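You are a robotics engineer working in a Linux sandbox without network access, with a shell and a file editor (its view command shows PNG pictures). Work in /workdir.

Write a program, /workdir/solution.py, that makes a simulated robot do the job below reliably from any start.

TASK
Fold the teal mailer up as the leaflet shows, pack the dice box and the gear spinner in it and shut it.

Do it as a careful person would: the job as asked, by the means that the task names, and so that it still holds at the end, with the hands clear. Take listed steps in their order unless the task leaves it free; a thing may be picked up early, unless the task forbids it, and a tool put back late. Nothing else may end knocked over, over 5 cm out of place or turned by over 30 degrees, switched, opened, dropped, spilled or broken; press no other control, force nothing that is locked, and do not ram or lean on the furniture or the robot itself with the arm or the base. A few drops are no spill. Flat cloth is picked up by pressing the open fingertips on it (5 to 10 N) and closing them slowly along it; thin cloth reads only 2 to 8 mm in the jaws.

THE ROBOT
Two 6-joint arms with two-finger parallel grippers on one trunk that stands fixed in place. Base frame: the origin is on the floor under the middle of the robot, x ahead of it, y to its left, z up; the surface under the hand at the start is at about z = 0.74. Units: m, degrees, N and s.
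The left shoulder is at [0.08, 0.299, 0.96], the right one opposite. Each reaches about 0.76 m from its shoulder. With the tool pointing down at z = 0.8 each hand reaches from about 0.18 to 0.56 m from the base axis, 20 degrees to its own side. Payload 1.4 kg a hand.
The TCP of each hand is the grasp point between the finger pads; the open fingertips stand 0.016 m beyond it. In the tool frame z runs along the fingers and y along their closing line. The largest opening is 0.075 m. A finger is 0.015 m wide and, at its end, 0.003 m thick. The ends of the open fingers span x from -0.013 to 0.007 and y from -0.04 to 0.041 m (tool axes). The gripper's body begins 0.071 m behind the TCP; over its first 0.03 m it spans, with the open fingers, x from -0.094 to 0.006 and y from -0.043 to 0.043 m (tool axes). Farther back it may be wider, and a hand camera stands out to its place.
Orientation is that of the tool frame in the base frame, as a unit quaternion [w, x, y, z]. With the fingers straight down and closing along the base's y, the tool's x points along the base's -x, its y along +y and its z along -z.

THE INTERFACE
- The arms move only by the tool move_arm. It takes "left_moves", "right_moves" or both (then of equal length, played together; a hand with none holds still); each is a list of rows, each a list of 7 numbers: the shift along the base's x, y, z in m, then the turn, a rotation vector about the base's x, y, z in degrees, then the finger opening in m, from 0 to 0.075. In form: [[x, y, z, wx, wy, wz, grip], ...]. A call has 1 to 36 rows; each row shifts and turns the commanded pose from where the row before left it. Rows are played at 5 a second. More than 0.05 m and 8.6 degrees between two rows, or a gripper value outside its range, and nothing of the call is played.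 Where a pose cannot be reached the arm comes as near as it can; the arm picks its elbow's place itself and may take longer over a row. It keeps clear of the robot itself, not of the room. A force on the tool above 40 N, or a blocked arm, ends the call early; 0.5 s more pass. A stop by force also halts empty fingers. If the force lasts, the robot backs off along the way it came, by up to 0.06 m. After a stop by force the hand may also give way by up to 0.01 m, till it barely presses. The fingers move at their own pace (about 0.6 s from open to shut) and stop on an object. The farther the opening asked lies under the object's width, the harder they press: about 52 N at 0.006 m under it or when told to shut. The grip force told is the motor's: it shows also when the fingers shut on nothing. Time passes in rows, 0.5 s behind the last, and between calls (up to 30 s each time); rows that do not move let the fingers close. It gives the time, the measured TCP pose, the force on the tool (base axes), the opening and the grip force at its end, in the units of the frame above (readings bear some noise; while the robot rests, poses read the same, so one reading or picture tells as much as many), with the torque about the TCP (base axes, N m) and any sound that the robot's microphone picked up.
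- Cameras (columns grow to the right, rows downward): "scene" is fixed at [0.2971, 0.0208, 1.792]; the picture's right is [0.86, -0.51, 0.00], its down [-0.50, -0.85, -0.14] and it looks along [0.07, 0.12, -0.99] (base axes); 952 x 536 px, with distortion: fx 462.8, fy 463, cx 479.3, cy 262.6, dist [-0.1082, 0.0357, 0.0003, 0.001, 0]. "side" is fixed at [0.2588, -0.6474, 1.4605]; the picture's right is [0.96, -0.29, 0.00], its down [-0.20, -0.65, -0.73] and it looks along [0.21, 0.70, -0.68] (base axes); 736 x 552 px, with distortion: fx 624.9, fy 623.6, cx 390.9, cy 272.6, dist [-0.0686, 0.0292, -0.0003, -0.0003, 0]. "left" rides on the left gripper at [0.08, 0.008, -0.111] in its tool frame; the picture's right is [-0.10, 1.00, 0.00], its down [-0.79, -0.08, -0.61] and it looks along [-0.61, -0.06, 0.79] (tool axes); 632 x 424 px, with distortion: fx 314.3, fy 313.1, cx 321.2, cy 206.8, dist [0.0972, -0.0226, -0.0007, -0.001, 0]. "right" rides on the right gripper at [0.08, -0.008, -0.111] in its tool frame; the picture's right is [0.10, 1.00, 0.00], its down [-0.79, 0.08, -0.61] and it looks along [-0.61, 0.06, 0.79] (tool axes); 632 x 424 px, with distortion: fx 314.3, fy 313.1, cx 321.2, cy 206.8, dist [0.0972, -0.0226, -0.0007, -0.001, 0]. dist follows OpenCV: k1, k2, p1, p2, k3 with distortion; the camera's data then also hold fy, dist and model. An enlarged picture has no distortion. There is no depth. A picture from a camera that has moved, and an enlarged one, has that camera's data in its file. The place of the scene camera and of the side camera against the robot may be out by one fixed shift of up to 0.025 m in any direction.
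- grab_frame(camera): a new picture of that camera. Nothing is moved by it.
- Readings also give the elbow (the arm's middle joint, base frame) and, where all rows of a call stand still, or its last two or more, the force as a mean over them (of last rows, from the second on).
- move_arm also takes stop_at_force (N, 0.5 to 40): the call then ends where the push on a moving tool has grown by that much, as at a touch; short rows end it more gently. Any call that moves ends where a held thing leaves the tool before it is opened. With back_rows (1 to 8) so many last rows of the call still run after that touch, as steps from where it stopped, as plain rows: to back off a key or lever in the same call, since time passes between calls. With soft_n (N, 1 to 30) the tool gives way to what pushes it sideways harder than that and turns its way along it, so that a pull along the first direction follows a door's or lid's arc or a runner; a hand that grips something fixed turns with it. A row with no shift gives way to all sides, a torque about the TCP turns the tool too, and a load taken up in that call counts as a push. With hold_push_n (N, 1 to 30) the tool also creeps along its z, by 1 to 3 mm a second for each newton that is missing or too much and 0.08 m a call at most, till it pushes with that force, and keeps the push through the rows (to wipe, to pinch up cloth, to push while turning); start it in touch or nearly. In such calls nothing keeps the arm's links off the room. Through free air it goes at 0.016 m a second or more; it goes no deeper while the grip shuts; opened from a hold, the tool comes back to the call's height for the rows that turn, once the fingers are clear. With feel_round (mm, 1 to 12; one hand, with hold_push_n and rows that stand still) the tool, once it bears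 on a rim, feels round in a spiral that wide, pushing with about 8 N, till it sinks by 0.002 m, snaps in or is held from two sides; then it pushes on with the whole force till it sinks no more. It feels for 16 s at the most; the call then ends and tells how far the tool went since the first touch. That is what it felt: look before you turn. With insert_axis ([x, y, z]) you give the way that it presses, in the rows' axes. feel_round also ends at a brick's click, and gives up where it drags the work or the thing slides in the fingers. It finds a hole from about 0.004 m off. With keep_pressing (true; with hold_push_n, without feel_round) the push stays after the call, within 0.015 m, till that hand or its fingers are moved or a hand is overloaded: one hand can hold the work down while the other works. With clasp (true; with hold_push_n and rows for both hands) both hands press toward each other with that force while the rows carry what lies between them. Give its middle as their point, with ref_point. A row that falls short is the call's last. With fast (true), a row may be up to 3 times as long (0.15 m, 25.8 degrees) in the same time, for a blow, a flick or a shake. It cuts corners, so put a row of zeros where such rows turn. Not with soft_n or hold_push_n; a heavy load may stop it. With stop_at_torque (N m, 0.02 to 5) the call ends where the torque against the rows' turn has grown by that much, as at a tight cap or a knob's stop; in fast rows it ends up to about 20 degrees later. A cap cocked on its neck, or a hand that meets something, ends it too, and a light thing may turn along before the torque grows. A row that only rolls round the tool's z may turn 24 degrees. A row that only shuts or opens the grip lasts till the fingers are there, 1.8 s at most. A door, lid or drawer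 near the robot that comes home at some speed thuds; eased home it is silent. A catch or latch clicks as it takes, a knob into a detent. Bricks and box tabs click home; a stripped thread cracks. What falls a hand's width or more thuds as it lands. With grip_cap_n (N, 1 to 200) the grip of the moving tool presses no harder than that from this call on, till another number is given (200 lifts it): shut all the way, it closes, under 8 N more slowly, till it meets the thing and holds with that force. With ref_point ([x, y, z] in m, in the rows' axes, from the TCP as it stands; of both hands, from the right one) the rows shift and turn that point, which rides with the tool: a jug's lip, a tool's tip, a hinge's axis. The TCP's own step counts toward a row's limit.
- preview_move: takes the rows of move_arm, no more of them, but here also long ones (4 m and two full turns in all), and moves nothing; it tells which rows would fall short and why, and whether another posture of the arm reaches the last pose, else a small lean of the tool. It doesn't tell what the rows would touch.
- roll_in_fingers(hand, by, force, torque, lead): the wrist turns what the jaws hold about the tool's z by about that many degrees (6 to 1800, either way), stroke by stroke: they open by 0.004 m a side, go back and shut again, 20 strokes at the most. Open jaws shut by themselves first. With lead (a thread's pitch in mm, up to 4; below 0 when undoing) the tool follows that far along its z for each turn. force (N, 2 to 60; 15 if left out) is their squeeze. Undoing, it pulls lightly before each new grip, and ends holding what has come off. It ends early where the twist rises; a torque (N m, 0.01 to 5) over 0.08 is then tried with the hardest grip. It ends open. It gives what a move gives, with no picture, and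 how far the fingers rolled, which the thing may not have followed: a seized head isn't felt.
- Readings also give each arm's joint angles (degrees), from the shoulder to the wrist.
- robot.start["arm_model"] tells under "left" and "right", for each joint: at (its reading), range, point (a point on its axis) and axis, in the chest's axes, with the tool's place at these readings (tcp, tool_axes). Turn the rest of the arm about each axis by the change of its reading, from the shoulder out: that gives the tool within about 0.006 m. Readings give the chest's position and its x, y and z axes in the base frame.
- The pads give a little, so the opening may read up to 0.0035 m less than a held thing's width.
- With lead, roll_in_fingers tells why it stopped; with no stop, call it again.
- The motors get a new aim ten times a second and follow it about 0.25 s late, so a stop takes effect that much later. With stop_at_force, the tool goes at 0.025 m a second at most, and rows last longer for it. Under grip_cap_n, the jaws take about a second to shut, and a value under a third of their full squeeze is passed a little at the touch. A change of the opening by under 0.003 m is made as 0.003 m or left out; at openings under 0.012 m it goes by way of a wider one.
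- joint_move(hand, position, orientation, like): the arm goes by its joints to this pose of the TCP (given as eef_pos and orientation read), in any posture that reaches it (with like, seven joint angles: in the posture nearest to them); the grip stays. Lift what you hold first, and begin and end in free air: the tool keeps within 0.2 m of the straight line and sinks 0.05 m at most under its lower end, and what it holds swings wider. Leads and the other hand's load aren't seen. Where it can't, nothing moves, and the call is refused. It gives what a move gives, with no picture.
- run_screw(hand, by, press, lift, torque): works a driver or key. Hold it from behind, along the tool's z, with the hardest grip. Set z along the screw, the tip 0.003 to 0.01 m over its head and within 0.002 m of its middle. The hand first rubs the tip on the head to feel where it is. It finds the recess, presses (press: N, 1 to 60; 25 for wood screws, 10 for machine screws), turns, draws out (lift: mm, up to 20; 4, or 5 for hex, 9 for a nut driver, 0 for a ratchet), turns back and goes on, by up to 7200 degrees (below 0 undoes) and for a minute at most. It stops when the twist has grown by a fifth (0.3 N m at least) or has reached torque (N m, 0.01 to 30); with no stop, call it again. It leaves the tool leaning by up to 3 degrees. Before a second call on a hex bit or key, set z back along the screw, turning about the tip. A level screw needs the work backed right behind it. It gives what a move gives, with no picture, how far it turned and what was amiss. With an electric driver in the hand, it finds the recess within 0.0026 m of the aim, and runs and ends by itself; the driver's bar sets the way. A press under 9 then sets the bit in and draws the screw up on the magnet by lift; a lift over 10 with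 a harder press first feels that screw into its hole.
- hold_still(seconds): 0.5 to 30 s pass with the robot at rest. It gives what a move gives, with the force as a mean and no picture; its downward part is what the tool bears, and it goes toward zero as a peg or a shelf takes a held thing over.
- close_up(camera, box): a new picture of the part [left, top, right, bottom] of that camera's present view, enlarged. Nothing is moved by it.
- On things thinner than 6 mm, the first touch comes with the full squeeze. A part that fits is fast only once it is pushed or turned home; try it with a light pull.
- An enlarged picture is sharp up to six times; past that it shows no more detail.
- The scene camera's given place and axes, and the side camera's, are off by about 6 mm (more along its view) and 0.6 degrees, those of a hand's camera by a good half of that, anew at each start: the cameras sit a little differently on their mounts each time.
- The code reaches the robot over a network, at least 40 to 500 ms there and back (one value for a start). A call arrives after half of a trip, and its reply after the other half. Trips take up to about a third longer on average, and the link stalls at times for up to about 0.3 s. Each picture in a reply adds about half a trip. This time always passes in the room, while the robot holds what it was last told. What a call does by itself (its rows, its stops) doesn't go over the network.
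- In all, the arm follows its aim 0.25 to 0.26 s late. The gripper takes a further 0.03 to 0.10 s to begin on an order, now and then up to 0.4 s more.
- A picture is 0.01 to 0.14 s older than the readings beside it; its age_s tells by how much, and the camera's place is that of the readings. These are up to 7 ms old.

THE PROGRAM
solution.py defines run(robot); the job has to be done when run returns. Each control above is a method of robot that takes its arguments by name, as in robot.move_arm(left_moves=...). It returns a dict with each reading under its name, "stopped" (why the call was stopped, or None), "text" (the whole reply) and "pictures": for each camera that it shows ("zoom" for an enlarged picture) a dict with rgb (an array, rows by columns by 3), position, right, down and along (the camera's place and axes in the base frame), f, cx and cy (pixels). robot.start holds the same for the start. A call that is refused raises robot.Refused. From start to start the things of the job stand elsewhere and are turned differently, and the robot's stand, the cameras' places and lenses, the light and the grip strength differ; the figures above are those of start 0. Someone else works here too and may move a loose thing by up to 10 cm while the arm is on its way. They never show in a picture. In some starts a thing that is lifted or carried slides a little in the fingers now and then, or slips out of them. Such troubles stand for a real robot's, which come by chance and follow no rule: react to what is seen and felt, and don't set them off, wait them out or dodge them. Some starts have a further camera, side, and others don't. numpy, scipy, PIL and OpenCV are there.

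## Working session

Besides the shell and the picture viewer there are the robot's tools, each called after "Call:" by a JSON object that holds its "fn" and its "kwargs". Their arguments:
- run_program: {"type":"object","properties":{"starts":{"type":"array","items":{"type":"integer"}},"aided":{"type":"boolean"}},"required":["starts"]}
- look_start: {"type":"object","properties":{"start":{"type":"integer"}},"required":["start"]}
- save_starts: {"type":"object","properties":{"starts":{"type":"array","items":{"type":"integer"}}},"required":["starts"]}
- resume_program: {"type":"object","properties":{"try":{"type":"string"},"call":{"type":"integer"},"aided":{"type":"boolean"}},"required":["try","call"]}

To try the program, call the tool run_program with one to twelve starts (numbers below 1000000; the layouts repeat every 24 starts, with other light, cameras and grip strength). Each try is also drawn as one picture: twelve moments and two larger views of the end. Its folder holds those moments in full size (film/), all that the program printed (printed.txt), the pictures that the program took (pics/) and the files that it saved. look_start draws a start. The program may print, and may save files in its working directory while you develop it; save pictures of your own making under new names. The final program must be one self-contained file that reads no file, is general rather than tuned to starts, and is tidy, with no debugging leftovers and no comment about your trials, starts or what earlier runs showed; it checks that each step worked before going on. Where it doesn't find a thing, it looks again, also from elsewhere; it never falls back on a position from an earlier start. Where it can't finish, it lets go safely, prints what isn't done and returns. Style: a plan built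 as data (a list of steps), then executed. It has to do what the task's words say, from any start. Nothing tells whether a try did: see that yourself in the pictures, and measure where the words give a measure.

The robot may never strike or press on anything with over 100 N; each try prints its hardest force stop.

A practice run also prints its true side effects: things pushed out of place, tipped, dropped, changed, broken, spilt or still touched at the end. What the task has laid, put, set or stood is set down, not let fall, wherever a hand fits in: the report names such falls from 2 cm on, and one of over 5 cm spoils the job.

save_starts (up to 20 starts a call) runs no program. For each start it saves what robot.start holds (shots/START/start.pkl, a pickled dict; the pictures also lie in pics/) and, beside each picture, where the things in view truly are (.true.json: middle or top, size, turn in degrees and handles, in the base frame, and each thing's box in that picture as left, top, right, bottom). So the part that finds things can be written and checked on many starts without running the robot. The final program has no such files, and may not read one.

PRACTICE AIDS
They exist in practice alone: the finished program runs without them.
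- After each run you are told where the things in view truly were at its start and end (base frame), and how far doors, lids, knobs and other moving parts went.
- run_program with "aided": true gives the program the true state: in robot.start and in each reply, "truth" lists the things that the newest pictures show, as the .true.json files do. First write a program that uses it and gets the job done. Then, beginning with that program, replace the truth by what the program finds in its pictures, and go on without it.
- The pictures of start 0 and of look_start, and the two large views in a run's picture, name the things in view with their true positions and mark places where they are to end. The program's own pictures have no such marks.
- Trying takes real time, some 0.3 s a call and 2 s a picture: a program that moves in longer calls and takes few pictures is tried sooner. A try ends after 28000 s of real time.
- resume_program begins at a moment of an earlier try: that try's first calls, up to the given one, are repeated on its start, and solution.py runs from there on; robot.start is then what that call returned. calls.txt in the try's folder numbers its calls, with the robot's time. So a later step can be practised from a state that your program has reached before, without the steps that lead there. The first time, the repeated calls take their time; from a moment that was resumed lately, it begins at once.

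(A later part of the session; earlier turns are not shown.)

```bash
cd /workdir && cat dev/steps.py
```

```text
# ---------------------------------------------------------------- folding

REST = at((240, -50, 130), tool(-45, 0, -10))


CORNER = (5, 0, 16)


def press_base(job, side, x, y, width, yaw=0):
    """Hold the mailer down with two fingertips, the hand leaning away toward yaw."""
    lean = tool(yaw, 0, -42)
    job.do({side: [at((x, y, 90), lean, CORNER, width), at((x, y, 12), lean, CORNER)]})
    job.do({side: [at((x, y, 3), lean, CORNER), stay(force=(0, 0, -15), point=CORNER, rows=3)]}, 0.05)


def let_go_base(job, side, yaw=0, away=0):
    lean, place = tool(yaw, 0, -42), job.where(side, CORNER) * [1, 1, 0]
    job.do({side: [stay(point=CORNER), at(place + [0, 0, 12], lean, CORNER), at(place + [*away * np.array(cos_sin(yaw)), 85], lean, CORNER), REST]})


def pinch_up(job, side, edge, outward, upright, roll=24):
    """Pinch a flat flap between its edge and the card behind its crease, and tip it up a little."""
    edge, outward = np.array([*edge, 0.0]), np.array([*outward, 0.0])
    axis = np.cross(outward, [0, 0, 1])
    sign, low = np.sign(upright[:, 1] @ outward), -1 if abs(upright[2, 0]) < 0.05 else 5
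    level, outer, middle = turn(-3.5 * axis) @ upright, (low, 37.5 * sign, 16), (low, -8 * sign, 16)
    start = edge + 4 * outward
    job.do({side: [at(start + [0, 0, 60], level, outer, 75), at(start + [0, 0, 8], level, outer)]})
    job.do({side: [at(start + [0, 0, 1], level, outer), stay(force=(0, 0, -19), point=middle, rows=4)]}, 0.05)
    job.do({side: [stay(45, (0, 0, -19), middle, 5)]}, grip_cap_n=12)
    inner = (low, -sign * (job.arms[HAND[side]].width / MM / 2 + 1.5), 16)
    place = job.where(side, inner) * [1, 1, 0] + [0, 0, 2] - 3 * outward
    raised = turn(roll * axis) @ upright
    job.do({side: [at(place, raised, inner, force=(0, 0, -19), rows=4)]}, 0.2)
    job.do({side: [stay(point=inner), at(place + [0, 0, 25], raised, inner, rows=2), stay(75), at(start + [0, 0, 50], upright, outer)]}, grip_cap_n=200)


def yaw_of(T):
    return np.degrees(np.arctan2(T[1, 0], T[0, 0]))


def drag(job, spots, target):
    """Slide the flat blank to target under the shut fingertips of one or both hands; spots are in its frame."""
    poses = [blend(job.pose, target, t) for t in np.linspace(0, 1, 7)]
    down, along, up = {}, {}, {}
    for side, spot in spots.items():
        track = np.array([apply(T, np.multiply([*spot, 0], MM)) for T in poses]) / MM
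        back = (job.arms[HAND[side]].points[0] / MM - track)[:, :2]
        far = np.linalg.norm(back, axis=1).max()
        lean = tool(np.degrees(np.arctan2(back[3, 1], back[3, 0])), 0, -np.clip((far - 400) / 4.5, 15, 42))
        ahead = np.gradient(track, axis=0)
        ahead /= np.linalg.norm(ahead, axis=1)[:, None] + 1
        down[HAND[side]] = [at(track[0] + [0, 0, z], lean, CORNER, 0) for z in (70, 12)]
        along[HAND[side]] = [at(track[0] + [0, 0, 3], lean, CORNER), stay(force=(0, 0, -9), point=CORNER, rows=2)]
        along[HAND[side]] += [at(p + [0, 0, 3], lean, CORNER, force=4 * a - [0, 0, 9]) for p, a in zip(track[1:], ahead[1:])]
        up[HAND[side]] = [stay(point=CORNER, rows=2), at(track[-1] + [0, 0, 70], lean, CORNER)]
    job.move(down)
    job.move(along, 0.08)
    job.move(up)
    job.pose = target


def arrange(job, target):
    """Shift and swivel the flat blank until it lies at target. The fingertips slip a little, so they go a little farther."""
    for _ in range(14):
        miss = gap(target, job.pose)
        shift, angle = np.linalg.norm(miss[:2]), np.degrees(miss[5])
        if shift > (0.03 if abs(angle) > 20 else 0.012):
            side = 1 if job.pose[1, 3] + target[1, 3] < 0 else -1
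            drag(job, {side: (0, 0)}, nudged(job.pose, miss * [1, 1, 0, 0, 0, 0] * min(1.2 + 0.01 / shift, 0.12 / shift)))
        elif abs(angle) > 4:
            angle = np.clip(1.25 * angle + 5 * np.sign(angle), -70, 70)
            right = 95 * turn([0, 0, -90 - yaw_of(job.pose) - angle / 2])[:2, 0]
            drag(job, {1: right, -1: -right}, job.pose @ frame(turn([0, 0, angle])))
        else:
            return
        job.move({HAND[side]: [PARK[side]] for side in HAND}, 0.25)
        job.see()
        job.note(f"arranged {job.pose[:2, 3].round(3)} {yaw_of(job.pose):.0f}")


PARK = {side: at((270, -330 * side, 900), tool(180)) for side in HAND}
WING_GRIP = (90, 168, 1.3), turn([0, 0, 20]) @ turn([0, 90, 0]) @ tool(-90)


def raise_back(job, side, midway, target):
    pinch_up(job, side, (123.5, 172), (1, 0), tool(-90, 0, -10), 18)
    job.note("pinched")
    press_base(job, -side, 5, -36, 55, -65)
    spatula, lower = turn([0, 0, 20]) @ turn([0, 65, 0]) @ tool(-90), (-1, -15, 16)
    job.do({side: [at((150, 188, 30), spatula, lower, 30), at((135, 184, 3.5), spatula, lower)]})
    job.do({side: [at((90, 168, 3.5), spatula, lower)]}, 0.04)
    job.note("under")
    job.do({side: [at(*WING_GRIP, grip=0, rows=5, on=folded("right wing", back=3, lid=2, wing=22))]})
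    job.note("shut")

    def swing(angle, along=0, down=0):
        c, s = cos_sin(angle)
        way = at(*WING_GRIP, on=folded("right wing", back=angle, lid=np.interp(angle, [0, 90, 115, 145], [2, 0, -10, -35]), wing=np.interp(angle, [20, 60], [22, 0])))
        way.force = along * np.array([0, -s, c]) - [0, 0, down]
        way.point = inverse(way.pose)[:3] @ folded("back", back=angle) @ [0.057, 0.1125, 0, 1]
        return way

    job.do({side: [swing(a, a / 30) for a in (*range(10, 91, 10), 75, 60, 48)]}, 0.08)
    job.note("half")
    let_go_base(job, -side, -65)
    job.pose = midway
    job.do({side: [swing(50)]}, 0.08)
    job.note("carried")
    press_base(job, -side, 5, -36, 55, -65)
    job.do({side: [swing(a, a / 30) for a in range(60, 101, 10)] + [swing(114, 3, 4)]}, 0.08)
    job.note("117")
    let_go_base(job, -side, -65, 50)
    job.note("free")
    job.do({side: [swing(a, 0, 8) for a in (130, 145)]}, 0.08)
    job.call("hold_still", seconds=5)
    job.note("over")
    job.do({side: [swing(a, 0, (a - 80) / 15) for a in range(130, 79, -10)]}, 0.1)
    job.note("back")
    job.pose = target
    job.do({side: [swing(80)]}, 0.08)
    job.note("there")
    job.do({side: [stay(40, rows=3), at((150, 190, 1.3), WING_GRIP[1], on=folded("lid", back=80)), at((220, 20, 130), tool(-20, 0, -50)), REST]})
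    job.note("done")


class Push:
    """A fingertip that turns a flap about its crease, pushing square to it with as much force as it takes."""

    def __init__(self, job, side, name, spot, rotation, point, **angles):
        self.job, self.side, self.point, self.force = job, side, point, 2.0
        self.rotation = rotation if callable(rotation) else lambda angle: rotation
        flat = job.panel(side, name, **{**angles, name.replace(" ", "_"): 0})
        hinge, axis = crease_line(full(name))
        self.axis, self.normal = flat[:3, :3] @ axis, flat[:3, 2]
        spot = np.multiply([*spot, 0], MM)
        hinge = hinge + axis * (axis @ (spot - hinge))
        self.hinge, self.lever = apply(flat, hinge) / MM, flat[:3, :3] @ (spot - hinge) / MM

    def way(self, angle, force=0):
        place = self.hinge + turn(self.axis * angle) @ self.lever
        return at(place, self.rotation(angle), self.point, force=force * turn(self.axis * (angle - 12)) @ self.normal)

    def felt(self):
        """The flap's angle, from where the fingertip is."""
        arm = self.job.where(self.side, self.point) - self.hinge
        return (np.degrees(np.arctan2(np.cross(self.lever, arm) @ self.axis, self.lever @ arm)) + 90) % 360 - 90

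    def to(self, end, most=9, step=18):
        angle = self.felt()
        for _ in range(int((end - angle) / step) + 5):
            goal = min(angle + step, end)
            self.job.do({self.side: [self.way((angle + goal) / 2, self.force), self.way(goal, self.force)]}, 0.08)
            before, angle = angle, self.felt()
            self.job.trace(self, goal, angle)
            if angle > end - 3 or (self.force >= most and angle < before + 2):
                break
            self.force = float(np.clip(self.force + 0.15 * (goal - angle), 1, most))
        return angle

    def ease(self, end):
        """The ways that let the flap spring back slowly."""
        start = self.felt()
        return [self.way(start + t * (end - start), self.force * max(0, 1 - 1.3 * t)) for t in np.linspace(0.2, 1, 5)]


def raise_front(job, side):
    for _ in range(3):
        if job.angle("front") > 7:
            break
        pinch_up(job, side, (30, -112.2), (0, -1), tool(0, 0, -20), 20)
        job.see()
        job.note("pinched")
    scoop, pad = tool(22, 42), (-1, 13, 16)
    job.do({side: [at((26, -128, 25), scoop, pad, 26)]})
    press_base(job, -side, 14, 24, 0)
    job.do({side: [at((26, -120, 2.5), scoop, pad), at((26, -102, 2.5), scoop, pad)]}, 0.04)
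    job.note("under")
    push = Push(job, side, "front", (26, -99), lambda angle: tool(22, np.interp(angle, [70, 130], [42, 52])), pad)
    push.to(146, 7)
    job.call("hold_still", seconds=10)
    job.note("over")
    job.do({side: push.ease(60) + [at((26, -110, 45), scoop, pad), at((26, -125, 100), tool(0, 20), pad), REST]}, 0.12)
    let_go_base(job, -side)
    job.note("done")


def fold_ear(job, side, end):
    """Push the ear at the back (end 1) or front (end -1) round, low down; it springs back to about square."""
    if end > 0:
        lean = turning([15, 90, 160], [tool(-100, -46), tool(-105, -46), tool(-135, -46)])
    else:
        lean = turning([15, 75, 160], [turn([22, 0, 0]) @ tool(0, 0, -44), tool(10, 0, -44), tool(32, 0, -44)])
    first = lean(0)
    push = Push(job, side, "back ear" if end > 0 else "front ear", (118, 65.5 * end), lean, TIP)
    behind = push.hinge + push.lever - 17 * push.normal * [1, 1, 0]
    job.do({side: [at(behind + [35, 0, 70], first, grip=0), at(behind + [35, 0, 10], first), at(behind, first)]})
    job.note("behind")
    push.to(164, 4, 24)
    job.call("hold_still", seconds=2)
    job.note("round")
    job.do({side: push.ease(60) + [at((135, 25 * end, 25), lean(75)), at((175, 10 * end, 90), lean(75))]}, 0.12)
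    job.note("eased")


def front_grip(angle, height=46, **more):
    """The fingers astride the front wall, the hand leaning to its own side."""
    return at((30, -51.5 - height, 1.35), turn([90, 0, 0]) @ tool(0, 0, -40), on=folded("front", front=angle), **more)


def carry(job, side, target):
    """Slide the mailer to target by its front wall."""
    now = job.angle("front")
    job.do({side: [front_grip(now, 110, grip=45), front_grip(now, 70)]})
    job.do({side: [front_grip(now), stay(0, rows=5)]}, 0.08)
    job.pose = target
    job.do({side: [front_grip(now)]}, 0.08)
    job.do({side: [stay(45, rows=3), front_grip(now, 110), REST]})
    job.note("carried")


def fold_ears(job, side):
    press_base(job, -side, 10, 0, 40)
    for end in (1, -1):
        fold_ear(job, side, end)
    job.do({side: [REST]})
    let_go_base(job, -side)
    job.note("ears")


def on_wall(outer, top, inner, reach, y=-10):
    """A spot on the outside of the inner wall and the way into the wall, with the side's creases at these angles."""
    wall = folded("inner", outer=outer, top=top, inner=inner)
    return apply(wall, np.array([reach, y, 0]) * MM) / MM, wall[:3, 2]


def raise_side(job, side, hold):
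    for _ in range(3):
        if job.angle("inner", side) > 7:
            break
        pinch_up(job, side, (209.6, -24), (1, 0), tool(-90, 0, -10), 24)
        job.see()
        job.note("pinched")
    scoop, pad = tool(-90, -42, -10), (-1, -39, 16)
    job.do({side: [at((228, -22, 30), scoop, pad, 75)]})
    hold()
    job.do({side: [at((218, -22, 3.5), scoop, pad), at((200, -22, 3.5), scoop, pad)]}, 0.04)
    job.note("under")
    arc = [on_wall(a, 0, 0, reach, y) for a, reach, y in ((12, 194, -18), (25, 185, -10), (40, 165, -5), (50, 138, 0))]
    job.do({side: [at(spot, scoop, pad, force=1.5 * inward) for spot, inward in arc]}, 0.1)
    job.note("up")
    push = Push(job, side, "outer", (138, 0), scoop, pad)
    push.to(104, 8, 14)
    job.call("hold_still", seconds=3)
    job.note("stop")
    job.do({side: push.ease(45) + [at((175, -10, 115), scoop, pad)]}, 0.12)
    job.note("rest")


def ear_grip(angle, out=0, **more):
    """The fingers astride the back ear, leaning away from the lid."""
    way = at((111 + 0.6 * out, 85 + 0.8 * out, 1.35), turn([-90, 0, 0]) @ tool(0, 0, -38), on=folded("back ear", back=angle, back_ear=90), **more)
    if way.force.any():
        way.point = apply(inverse(way.pose), np.array([80, 41, 0]) * MM)
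    return way


def hold_back(job, side):
    """Set the back wall upright by its ear and hold the mailer down there."""
    now = job.angle("back")
    job.do({side: [ear_grip(now, 80, grip=40), ear_grip(now, 35)]})
    job.do({side: [ear_grip(now), stay(0, rows=5)]}, 0.08)
    job.do({side: [ear_grip(angle, force=(0, 0, -force)) for angle, force in zip(np.linspace(now, 86, 4), (3, 6, 9, 12))]}, 0.05)
    job.angles["back"] = 86
    job.note("back held")


def let_go_back(job, side):
    job.do({side: [stay(rows=2), stay(30, rows=3), ear_grip(86, 70), REST]})


def shut_front(job, side):
    lean = tool(-45, 0, -33)
    push = Push(job, side, "front", (40, -95), lean, TIP)
    start = job.angle("front") - 15
    job.do({side: [at((60, -88, 90), lean, grip=0), push.way(start)]})
    push.to(100, 4)
    job.do({side: push.ease(65) + [at((70, -85, 100), lean)]}, 0.1)
    job.note("front shut")


def roll_side(job, side):
    def pusher(angles, force, reach=191):
        spot, inward = on_wall(*angles, reach)
        return at(spot, tool(-90, -42, -20), (-1, 39, 16), 75, force * inward)

    def pinch(angles, height, force, reach=195):
        (x, y, z), inward = on_wall(*angles, reach)
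        width = np.hypot(85 - x, z - height)
        lean = np.degrees(np.arctan2(z - height, 85 - x))
        return at((x, y, z), tool(-90, -lean, -25), (-1, width / 2 + 1.5, 16), width, force * inward)

    job.do({side: [at((215, -10, 130), tool(-90, -42, -20), (-1, 39, 16), 75), pusher((37, 0, 0), 0)]})
    job.do({side: [pusher(a, 1.5) for a in ((45, 5, 10), (60, 12, 15), (75, 15, 18), (85, 20, 20))]}, 0.1)
    job.note("again")
    job.do({side: [pusher(a, 2.5) for a in ((85, 40, 22), (85, 55, 22))]}, 0.08)
    job.note("bent")
    for angles, height in (((88, 62, 25), 38), ((90, 75, 28), 35), ((90, 88, 35), 30), ((90, 90, 50), 26), ((90, 90, 65), 21), ((90, 90, 80), 18)):
        job.do({side: [pinch(angles, height, 2)]}, 0.05)
        job.note(f"rolled{sum(angles)}")
    job.do({side: [at((79.85, -10, 16), ASTRIDE, grip=0, rows=5)]})
    job.note("shut")
    job.do({side: [stay(rows=3), at((79.85, -10, 13), ASTRIDE, force=(0, 0, -12), rows=8), stay(force=(0, 0, -12), rows=2)]}, grip_cap_n=8)
    job.note("slid")
    job.do({side: [stay(rows=2), stay(35, rows=3), at((79.85, -40, 100), ASTRIDE), REST]}, grip_cap_n=200)
    job.note("side")


ASTRIDE = tool(-90, 0, -25)


def click_side(job, side):
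    """Press on the inner edge of the wall's top, which drives the tab into its slot."""
    lean = tool(0, 10, 6)
    job.do({side: [at((76, -25, 100), lean, grip=0), at((76, -10, 72), lean)]})
    job.do({side: [at((76, -10, 63), lean), stay(force=(0, 0, -10), rows=4)]}, 0.05)
    job.note("pressed")
    job.do({side: [stay(rows=2), at((76, -20, 100), lean), REST]})


def side_grip(out=0, **more):
    return at((79.85, -14 - 0.7 * out, 42 + 0.7 * out), tool(-90, 0, -42), **more)


def hold_side(job, side):
    job.do({side: [side_grip(55, grip=35)]})
    job.do({side: [side_grip(), stay(rows=2), stay(0, rows=5), stay(force=(0, 0, -13), rows=2)]}, 0.1)
    job.note("side held")


def let_go_side(job, side):
    job.do({side: [stay(rows=2), stay(35, rows=3), side_grip(55), REST]})


def twist_wing(job, side):
    """Take the wing by its faces and turn it about its crease."""
    def grip(angle, out=0, **more):
        return at((100 + 0.75 * out, 170 + 0.65 * out, 1.35), turn([-90, 0, 0]) @ tool(0, 0, -50), on=job.panel(side, "wing", wing=angle), **more)

    now = job.angle("wing", side) + 15
    job.do({side: [grip(now, 90, grip=40), grip(now, 40)]})
    job.do({side: [grip(now), stay(0, rows=5)]}, 0.08)
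    job.note("gripped")
    job.do({side: [grip(angle) for angle in np.linspace(now, 112, 7)[1:]]})
    job.note("twisted")
    job.do({side: [grip(angle) for angle in (95, 78, 62)] + [stay(35, rows=3), grip(62, 60)]})
    job.note("let go")


def flatten_wing(job, side):
    """Sweep the wing on with the front finger while the other one comes to back the lid, and squeeze it flat."""
    tilt = job.panel(side, "lid") @ inverse(folded("lid", back=90))
    lean = tool(0, 0, -70)

    def sweep(angle, reach=40, force=0):
        c, s = cos_sin(angle)
        width = np.interp(angle, [60, 85, 105, 120, 140, 160], [40, 58, 48, 38, 27, 14])
        return at((72.1 + reach * c, 51.5 - reach * s, 118), lean, (-1, width / 2 + 1.5, 16), width, (-force, 0, 0), on=tilt)

    job.do({side: [sweep(45, 90), sweep(35, 45)]})
    job.note("behind")
    job.do({side: [sweep(angle, force=1.5) for angle in range(60, 166, 15)]}, 0.06)
    job.note("round")
    job.do({side: [at((34, 50, 118), lean, grip=0, rows=4, on=tilt)]})
    job.call("hold_still", seconds=3)
    job.note("flat")
    job.do({side: [sweep(angle) for angle in range(160, 69, -15)] + [sweep(45, 80), REST]}, 0.1)
    job.note("wing")


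def twist_tuck(job, side):
    def grip(lid, tuck, out=0, **more):
        return at((15 + 0.7 * out, 243 + 0.7 * out, 1.35), turn([-90, 0, 0]) @ tool(0, 0, -46), on=job.panel(side, "tuck", lid=lid, tuck=tuck), **more)

    lid, now = job.angle("lid"), job.angle("tuck") + 15
    job.do({side: [grip(lid, now, 100, grip=45), grip(lid, now, 45)]})
    job.do({side: [grip(lid, now), stay(0, rows=5)]}, 0.08)
    job.note("gripped")
    job.do({side: [grip(*angles) for angles in np.linspace((lid, now), (-48, 115), 8)[1:]]})
    job.call("hold_still", seconds=5)
    job.note("twisted")
    job.do({side: [grip(*angles) for angles in np.linspace((-48, 115), (-5, 62), 5)[1:]] + [stay(35, rows=3), grip(-5, 62, 70), REST]})
    job.note("tuck")


def press_side(job, side):
    """Hold the mailer down on the top of a side wall, clear of the lid's way."""
    lean = tool(0, 0, -62)
    job.do({side: [at((120, -5, 95), lean, CORNER, 55), at((81.5, -5, 72), lean, CORNER)]})
    job.do({side: [at((81.5, -5, 64), lean, CORNER), stay(force=(0, 0, -14), point=CORNER, rows=3)]}, 0.05)
    job.note("side pressed")


def close_lid(job, side):
    """With a fingertip on the tuck and the other on the lid, bend the tuck in and lead it behind the front wall."""
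    def astride(lid, tuck, on_tuck, on_lid, near=28, slack=0):
        flap, top = job.panel(side, "tuck", lid=lid, tuck=tuck), job.panel(side, "lid", lid=lid)
        roll = max(5, lid + tuck / 2 - 90)
        across, depth = near * np.array(cos_sin(lid + tuck - 90 - roll))
        width = across + max(depth, 0) * np.tan(np.radians(max(lid - roll, 0))) + slack
        spot = apply(flap, np.array([0, 212.1 + near, 0]) * MM) / MM
        return at(spot, turn([roll, 0, 0]) @ tool(0, 0, -40), (3, width / 2 + 1, 16), width, on_tuck * flap[:3, 2] + on_lid * top[:3, 2])

    def pressing(lid, force):
        top = job.panel(side, "lid", lid=lid)
        return at(apply(top, np.array([0, 186, 0]) * MM) / MM, tool(0, 15, -40), (3, -31, 16), 60, force * top[:3, 2])

    lid, tuck = job.angle("lid"), job.angle("tuck")
    first = astride(lid, tuck - 12, 0, 0, slack=20)
    job.do({side: [at((130, -10, 220), tool(0, 8, -40), grip=40), Way(frame(None, (0, 0, 0.04)) @ first.pose, first.grip)]})
    job.do({side: [first]}, 0.08)
    job.note("above")
    for step in ((lid + 8, tuck + 5, 1, 0, 28, 15), (6, 78, 2, 0, 28, 8), (18, 88, 2.5, 0.7), (30, 97, 2.5, 1.5), (42, 107, 2.5, 2), (50, 113, 3, 2.5), (59, 113, 3, 2.5), (67, 110, 3, 3), (73, 104, 2, 3)):
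        job.do({side: [astride(*step)]}, 0.05)
        job.note(f"lid{step[0]:.0f}")
    for step in ((76, 3), (83, 5), (90, 8), (90, 14)):
        job.do({side: [pressing(*step)]}, 0.05)
        job.note(f"press{step[1]:.0f}")
    job.do({side: [stay(rows=2), at((30, -30, 130), tool(0, 15, -40)), REST]})
    job.note("closed")
```

```bash
cd /workdir; echo ------; cat dev/dbg_old.py | sed -n 1,125p; echo -----; cat dev/vis0.py; ls exp tmp | head -120
```

```text
------

import pickle, os, time
from PIL import Image
np.set_printoptions(precision=4, suppress=True, linewidth=200)
LOG=open('log.txt','w') if __name__!='offline' else None
def log(*a):
    LOG.write(' '.join(str(x) for x in a)+'\n'); LOG.flush()
def truth_pose(truth):
    m=[t for t in truth if t['name']=='teal mailer'][0]
    return frame(turn([0,0,m['yaw']]),[*m['centre'][:2],0.74])
def angles(truth):
    ab=lambda n:''.join(w[0] for w in n.split()[2:]) if 'lid' not in n else 'lid' if n.endswith('lid') else n.split()[2][0]+'wing'
    return ' '.join(sorted(f"{ab(t['name'])}={t['now']:.0f}" for t in truth if 'now' in t and abs(t['now'])>0.6))+' | '+' '.join(f"{t['centre'][0]*1000:.0f},{t['centre'][1]*1000:.0f},{t['centre'][2]*1000-741:.0f} y{t['yaw']:.0f} t{t['tilt']}" for t in truth if t['name']=='teal mailer')
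STD=('time','left_','right_','chest','left joints allow','right joints allow','taken')
class Spy:
    def __init__(s,robot,n=0): s._r=robot; s.start=robot.start; s.Refused=robot.Refused; s.n=n; s.truth=[]; s.t=0
    def __getattr__(s,name):
        def f(**kw):
            r=getattr(s._r,name)(**kw); s.n+=1; s.truth=r.get('truth',s.truth); s.t=r.get('time',s.t)
            ex=[l for l in r['text'].split('\n') if not l.startswith(STD) and name not in('close_up','preview_move')]
            if ex or r['stopped']: log('   !!',s.n,name,r['stopped'] or '',' / '.join(ex)[:300])
            return r
        return f
def TOOL(yaw,roll=0,pitch=0):
    "tool down; its x (camera side) at yaw degrees in the mailer frame; then tilted about own x / y"
    return turn([0,0,yaw])@np.diag([1.,-1,-1])@turn([roll,0,0])@turn([0,pitch,0])
TIP=np.array([-1,0,16.])
def pack(o):
    if type(o).__module__==Rig.__module__: return {'__cls':type(o).__name__,'d':pack(o.__dict__)}
    if isinstance(o,dict): return {k:pack(v) for k,v in o.items()}
    if isinstance(o,(list,tuple)): return type(o)(pack(v) for v in o)
    return o
def unpack(o):
    if isinstance(o,dict) and '__cls' in o:
        c=globals()[o['__cls']]; x=c.__new__(c); x.__dict__.update(unpack(o['d'])); return x
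    if isinstance(o,dict): return {k:unpack(v) for k,v in o.items()}
    if isinstance(o,(list,tuple)): return type(o)(unpack(v) for v in o)
    return o
class Dev(Rig):
    nsnap=0
    def P(s,p,R,tool=TIP):
        return s.M@frame(R,(np.array(p,float)-R@np.array(tool,float))*MM)
    def F(s,*f): return s.M[:3,:3]@np.array(f,float)
    def W(s,p,R,tool=TIP,w=None,f=(0,0,0),rows=1):
        return Way(None if p is None else s.P(p,R,tool),None if w is None else w*MM,s.F(*f),np.array(tool)*MM,rows)
    def at(s,h,tool=TIP):
        return (apply(inverse(s.M)@s.arms[h].pose,np.array(tool)*MM)/MM).round(1)
    def st(s,h,tag,tool=TIP):
        a=s.arms[h]; G=inverse(s.M)@a.true_pose(a.goal,a.heading)
        log(s.robot.n,tag,h[0],'at',s.at(h,tool),'err',(s.at(h,tool)-apply(G,np.array(tool)*MM)/MM).round(1),'F',(a.force@s.M[:3,:3]).round(0),'w',round(a.width*1000,1),angles(s.robot.truth))
    def hand_view(s,h):
        v=View({'rgb':np.zeros((424,632,3),'u1'),'f':314,'cx':321,'cy':207,'right':[1,0,0],'down':[0,1,0],'along':[0,0,1],'position':[0,0,0]}); v.pose=s.arms[h].pose@s.arms[h].mount; return v
    def snap(s,cam,p=(0,0,30),half=150):
        s.nsnap+=1
        if cam in SIDES and half==150: r=s.robot.grab_frame(camera=cam); rgb=r['pictures'][cam]['rgb']
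        elif cam in SIDES:
            a=s.arms[cam]; v=View(s.robot.start['pictures'][cam]) if 0 else s.hand_view(cam); P=apply(s.M,np.array(p)*MM); u=v.project(P); hp=half*MM*v.f[0]/np.linalg.norm(P-v.pose[:3,3]); H,W=v.rgb.shape[:2]
            r=s.robot.close_up(camera=cam,box=[int(max(0,u[0]-hp)),int(max(0,u[1]-hp*.75)),int(min(W,u[0]+hp)),int(min(H,u[1]+hp*.75))]); rgb=r['pictures']['zoom']['rgb']
        else:
            v=s.fixed[cam]; P=apply(s.M,np.array(p)*MM); u=v.project(P); hp=half*MM*v.f[0]/np.linalg.norm(P-v.pose[:3,3]); H,W=v.rgb.shape[:2]
            r=s.robot.close_up(camera=cam,box=[int(max(0,u[0]-hp)),int(max(0,u[1]-hp*.75)),int(min(W,u[0]+hp)),int(min(H,u[1]+hp*.75))]); rgb=r['pictures']['zoom']['rgb']
        Image.fromarray(rgb).save(f's{s.nsnap:02d}.png'); log(s.robot.n,'  snap',s.nsnap,angles(r.get('truth',[])))
    def save(s,name):
        rb=s.robot; s.robot=None; pickle.dump((rb.n,pack(s.__dict__)),open(f'ck_{name}.pkl','wb')); s.robot=rb; log('CHECKPOINT',name,'call',rb.n)
    @classmethod
    def load(cls,robot,path):
        n,d=pickle.load(open(path,'rb')); s=cls.__new__(cls); s.__dict__.update(unpack(d)); s.robot=Spy(robot,n); s.nsnap=0
        for a in s.arms.values(): a.__dict__.setdefault('load',np.zeros(6))
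        return s
def dev_start(robot,n=9):
    b=Dev(Spy(robot)); b.fixed={c:View(robot.start['pictures'][c]) for c in('scene','side')}; b.M=truth_pose(robot.start['truth'])
    DOWN=np.diag([-1.,1,-1]); park={'left':frame(DOWN,[0.25,0.42,0.95]),'right':frame(DOWN,[0.25,-0.42,0.95])}
    b.move({h:[Way(park[h],0.075)] for h in SIDES},0.2); rng=np.random.default_rng(1); S=[]
    for h,sg in(('left',1),('right',-1)):
        a=b.arms[h]; raw=[]
        while len(raw)<n:
            R=turn([0,0,rng.uniform(-90,90)-sg*35])@turn([rng.uniform(-35,35),rng.uniform(-40,15),0])@DOWN
            p=b.M[:3,3]+[rng.uniform(-0.13,0.12),sg*rng.uniform(-0.08,0.2),rng.uniform(0.09,0.17)]
            q2,e=a.solve(frame(R,p),a.q)
            if e>1e-4 or np.degrees(np.minimum(q2-a.limits[:,0],a.limits[:,1]-q2)).min()<12 or q2[2]>np.radians(155): continue
            cp=p+R@[0.08,0,-0.111]; al=R@[-0.5,0,0.86]; hit=cp+al*(0.74-cp[2])/al[2]
            if np.linalg.norm(hit-apply(b.M,[0,0.05,0]))>0.1: continue
            b.move({h:[Way(frame(R,p),0.075)]},0.22); v=b.look(h)
            M,k,e=fit_blank(v,b.M,(45,30,20,12,8,5,3,3)); raw.append((v,a.q,a.heading,inverse(M)@v.pose,k,e,a.goal+a.push-a.q))
        m0=a.mount; a.mount,e=fit_mount([r[0] for r in raw],a.mount); log(h,'mount',gap(a.mount,m0)*1000,e,[(r[4],round(r[5],2)) for r in raw])
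        S+=[(h,q,hd,0,T@inverse(a.mount)) for v,q,hd,T,k,e,l in raw if k>80 and e<0.3]
        for j in range(6):
            A=np.array([[1,r[2][j]] for r in raw]); x=np.linalg.solve(A.T@A+np.eye(2),A.T@[r[6][j] for r in raw]+[0,a.lead[1,j]]); a.lead[:,j]=x[0]+np.array([-1,1])*max(x[1],0.001)
        log('lead',np.degrees(a.lead).round(2).tolist())
        b.move({h:[Way(park[h])]},0.22)
    Ms=[b.M]; r=calibrate(b.arms,S,Ms); log('cal',(r.std(0)*1000).round(2),(gap(Ms[0],b.M)*1000).round(1)); b.D=Ms[0]@inverse(fine_truth(robot.start['truth'])); b.M=Ms[0]; b.S=S
    for h in SIDES: log(b.arms[h].errors.round(2).tolist(),(b.arms[h].tool*1000).round(1))
    b.save('cal'); log(os.getcwd(),os.path.exists('/workdir/dev/core.py')); return b
def ang(b,name):
    t=[t['now'] for t in b.robot.truth if t['name']=='teal mailer '+name]; return t[0] if t else None
def cs(a): return np.cos(np.radians(a)),np.sin(np.radians(a))
def spring(b,h):
    "force the tool exerts (mailer axes), from the joint lag"
    a=b.arms[h]; qc,_=a.solve(a.aim,a.q); tau=(qc-a.q-a.push)*a.STIFFNESS; T,J=a.jacobian(a.q); Jp=J[:3]+np.cross(J[3:].T,0.016*T[:3,2]).T
    w=1/np.array([.3,.8,.6,.05,.06,.05]); return (np.linalg.lstsq(Jp.T*w[:,None],tau*w,rcond=None)[0]@b.M[:3,:3]).round(1)
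import glob
def _call(s,name,**kw):
    r=Rig.call(s,name,**kw); auto(s); return r
def auto(s):
    os.makedirs('ck',exist_ok=True)
    pickle.dump((s.robot.n,s.robot.truth,pack({k:v for k,v in s.__dict__.items() if k not in('robot','fixed','reply')})),open(f'ck/{s.robot.n}.pkl','wb'))
Dev.call=_call
def resume(robot,run,n):
    d=glob.glob(f'/workdir/runs/{run}*')[0]; m=max(k for k in (int(os.path.basename(f)[:-4]) for f in glob.glob(d+'/ck/*.pkl')) if k<=n)
    _,truth,st=pickle.load(open(f'{d}/ck/{m}.pkl','rb')); s=Dev.__new__(Dev); s.__dict__.update(unpack(st)); s.robot=Spy(robot,n); s.robot.truth=truth; s.nsnap=0
    s0=pickle.load(open(f'/workdir/shots/{int(d.split("start")[-1])}/start.pkl','rb')); s.fixed={c:View(s0['pictures'][c]) for c in('scene','side') if c in s0['pictures']}
    return s
def retruth(b):
    "set the mailer frame from the truth, keeping the calibration's offset"
    T=fine_truth(b.robot.truth)
    b.M=b.D@T
def fine_truth(truth):
    m=[t for t in truth if t['name']=='teal mailer'][0]; T=truth_pose(truth)
    ref={'right outer wall':(83.2,0),'left outer wall':(-83.2,0),'front wall':(0,-51.5),'back wall':(0,51.5)}
    A=[(0,0)]; B=[m['centre'][:2]]
    for t in truth:
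        if t['name'][12:] in ref: A.append(np.array(ref[t['name'][12:]])*MM); B.append(t['pivot'][:2])
    A=np.array(A,float); B=np.array(B,float); R=T[:2,:2]; a=(A-A.mean(0))@R.T; c=B-B.mean(0)
    d=(a[:,0]*c[:,1]-a[:,1]*c[:,0]).sum()/((a*a).sum()+0.01); R=turn([0,0,m['yaw']+np.degrees(d)])
    return frame(R,[*(B.mean(0)-R[:2,:2]@A.mean(0)),0.74])
-----
import cv2
HALF=[(0,264),(44.8,264),(53,262.4),(60.3,257.6),(65.1,250.3),(66.8,242),(66.8,210.2),(72.1,210.2),(72.1,203.4),(122.6,185.2),(122.6,156),(114.8,144),(105.4,132.4),(96.9,124.5),(88.2,119),(81.4,116),(72.3,114.4),(72.1,111.8),(79.8,111.6),(79.8,109.2),(101.5,107.8),(126,93.7),(126,58.3),(122,54.4),(80,54.4),(80,51.5),(83.2,51),(89,52.5),(143.8,52.5),(144.2,48.2),(208.1,45.2),(208.1,10),(210.9,8),(210.9,-8),(208.1,-10),(208.1,-45.2),(144.2,-48.2),(143.8,-52.5),(89,-52.5),(83.2,-51),(80,-51.5),(80,-54.4),(122,-54.4),(126,-58.3),(126,-93.7),(101.5,-107.8),(79.8,-109.2),(79.8,-111.3),(11.2,-111.3),(9.7,-106.3),(5.4,-101.8),(0,-100.4)]
OUT=np.array(HALF+[(-x,y) for x,y in HALF[-2:0:-1]])/1000
def project(c,P):
    d=np.asarray(P)-c['position']; z=d@c['along']; x=d@c['right']/z; y=d@c['down']/z
    if 'dist' in c:
        k1,k2,p1,p2,k3=c['dist']; r2=np.minimum(x*x+y*y,3); k=1+r2*(k1+r2*(k2+r2*k3))
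        x,y=x*k+2*p1*x*y+p2*(r2+2*x*x), y*k+p1*(r2+2*y*y)+2*p2*x*y
    return np.stack([c['cx']+c['f']*x,c['cy']+c.get('fy',c['f'])*y],-1)
def tealness(rgb):
    a=cv2.GaussianBlur(rgb.astype('f4'),(0,0),0.7)
    return ((a[...,1]+a[...,2])/2-a[...,0]), a.mean(2)
def samp(im,uv):
    return cv2.remap(im,uv[...,0].astype('f4'),uv[...,1].astype('f4'),cv2.INTER_LINEAR,borderValue=np.nan)
def edge_pts():
    P=[];N=[]
    for a,b in zip(OUT,np.roll(OUT,-1,0)):
        L=np.linalg.norm(b-a); t=(b-a)/L
        if L<0.006: continue
        for s in np.linspace(0.002,L-0.002,max(2,int(L/0.004))):
            p=a+t*s
            if 0.078<abs(p[0])<0.128 and 0.05<abs(p[1])<0.056: continue
            if abs(p[0])>0.2085: continue
            P.append([*p,0.0027]); N.append([-t[1],t[0],0])
    return np.array(P),np.array(N)
EP,EN=edge_pts()
def fit_flat(c,R,t,dof=6,ranges=(30,20,12,8,5,3,3)):
    T,Lm=tealness(c['rgb']); TN=T/(Lm+10)
    for rg in ranges:
        P=EP@R.T+t; uv=project(c,P); n=project(c,P+EN@R.T*0.001)-uv
        tg=project(c,P+np.cross(EN,[0,0,1])@R.T*0.001)-uv; n2=np.c_[-tg[:,1],tg[:,0]]; n2*=np.sign((n2*n).sum(1))[:,None]; n=n2/np.linalg.norm(n2,axis=1)[:,None]
        s=np.arange(-rg-3,rg+3.01,0.5); g=uv[:,None]+s[None,:,None]*n[:,None]
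        v=samp(T,g); vn=samp(TN,g)
        d=(v[:,4:-8]-v[:,8:-4]); ok=(vn[:,:-12]>0.3)&(vn[:,12:]<-0.08)
        d=np.where(ok&np.isfinite(d),d,-1); k=d.argmax(1); good=(d.max(1)>5)&((P-c['position'])@c['along']>0.03)
        i=np.arange(len(k)); a=d[i,np.maximum(k-1,0)];b_=d[i,k];e=d[i,np.minimum(k+1,d.shape[1]-1)]
        sub=np.where((a>0)&(e>0),0.5*(a-e)/np.minimum(a-2*b_+e,-1e-3),0)
        off=s[6:-6][k]+0.5*sub
        tgt=uv+off[:,None]*n
        for it in range(4):
            P=EP@R.T+t; uv=project(c,P); r=((tgt-uv)*n).sum(1)
            J=[]
            for j in range(6):
                e=np.zeros(3); e[j%3]=1e-4
                dP=e if j<3 else np.cross(e,P-t)
                J.append(((project(c,P+dP)-uv)*n).sum(1)/1e-4)
            J=np.array(J).T
            if dof==3: J[:,[2,3,4]]=0
            w=good/(1+(r/max(0.5,rg/6))**2)
            x=np.linalg.solve(J.T@(J*w[:,None])+np.diag([1e4]*3+[1e3]*3),J.T@(w*r))
            t=t+x[:3]; R=Rot.from_rotvec(x[3:]).as_matrix()@R
    return R,t,int(good.sum()),float(np.median(np.abs(r[good]))) if good.any() else 9
def truth_pose(truth):
    m=[t for t in truth if t['name']=='teal mailer'][0]
    return rv([0,0,m['yaw']]),np.array([*m['centre'][:2],0.74])
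def angles(truth):
    ab=lambda n:''.join(w[0] for w in n.split()[2:])
    return ' '.join(f"{ab(t['name'])}={t['now']:.0f}" for t in truth if 'now' in t and abs(t['now'])>0.4)+' | '+' '.join(f"{t['centre']} {t['yaw']} {t['tilt']}" for t in truth if t['name']=='teal mailer')
exp:
e1.py
e10.py
e11.py
e2.py
e3.py
e4.py
e5.py
e6.py
e7.py
e8.py
e9.py
f1.py
f2.py
f3.py
f4.py

tmp:
a.png
b.png
ba.py
cal1.py
coll.npy
coll.pkl
fing.py
fitc.py
fitc2.py
fitc3.py
fitc4.py
geo.py
gv.py
lay.py
m_scene_0.png
m_scene_1.png
m_scene_2.png
m_scene_3.png
montage.py
outl.py
r.py
rd.py
rd2.py
rect.png
rect.py
s0.py
s1.py
s2.py
t.py
t1.py
t2.py
t3.py
top.py
```

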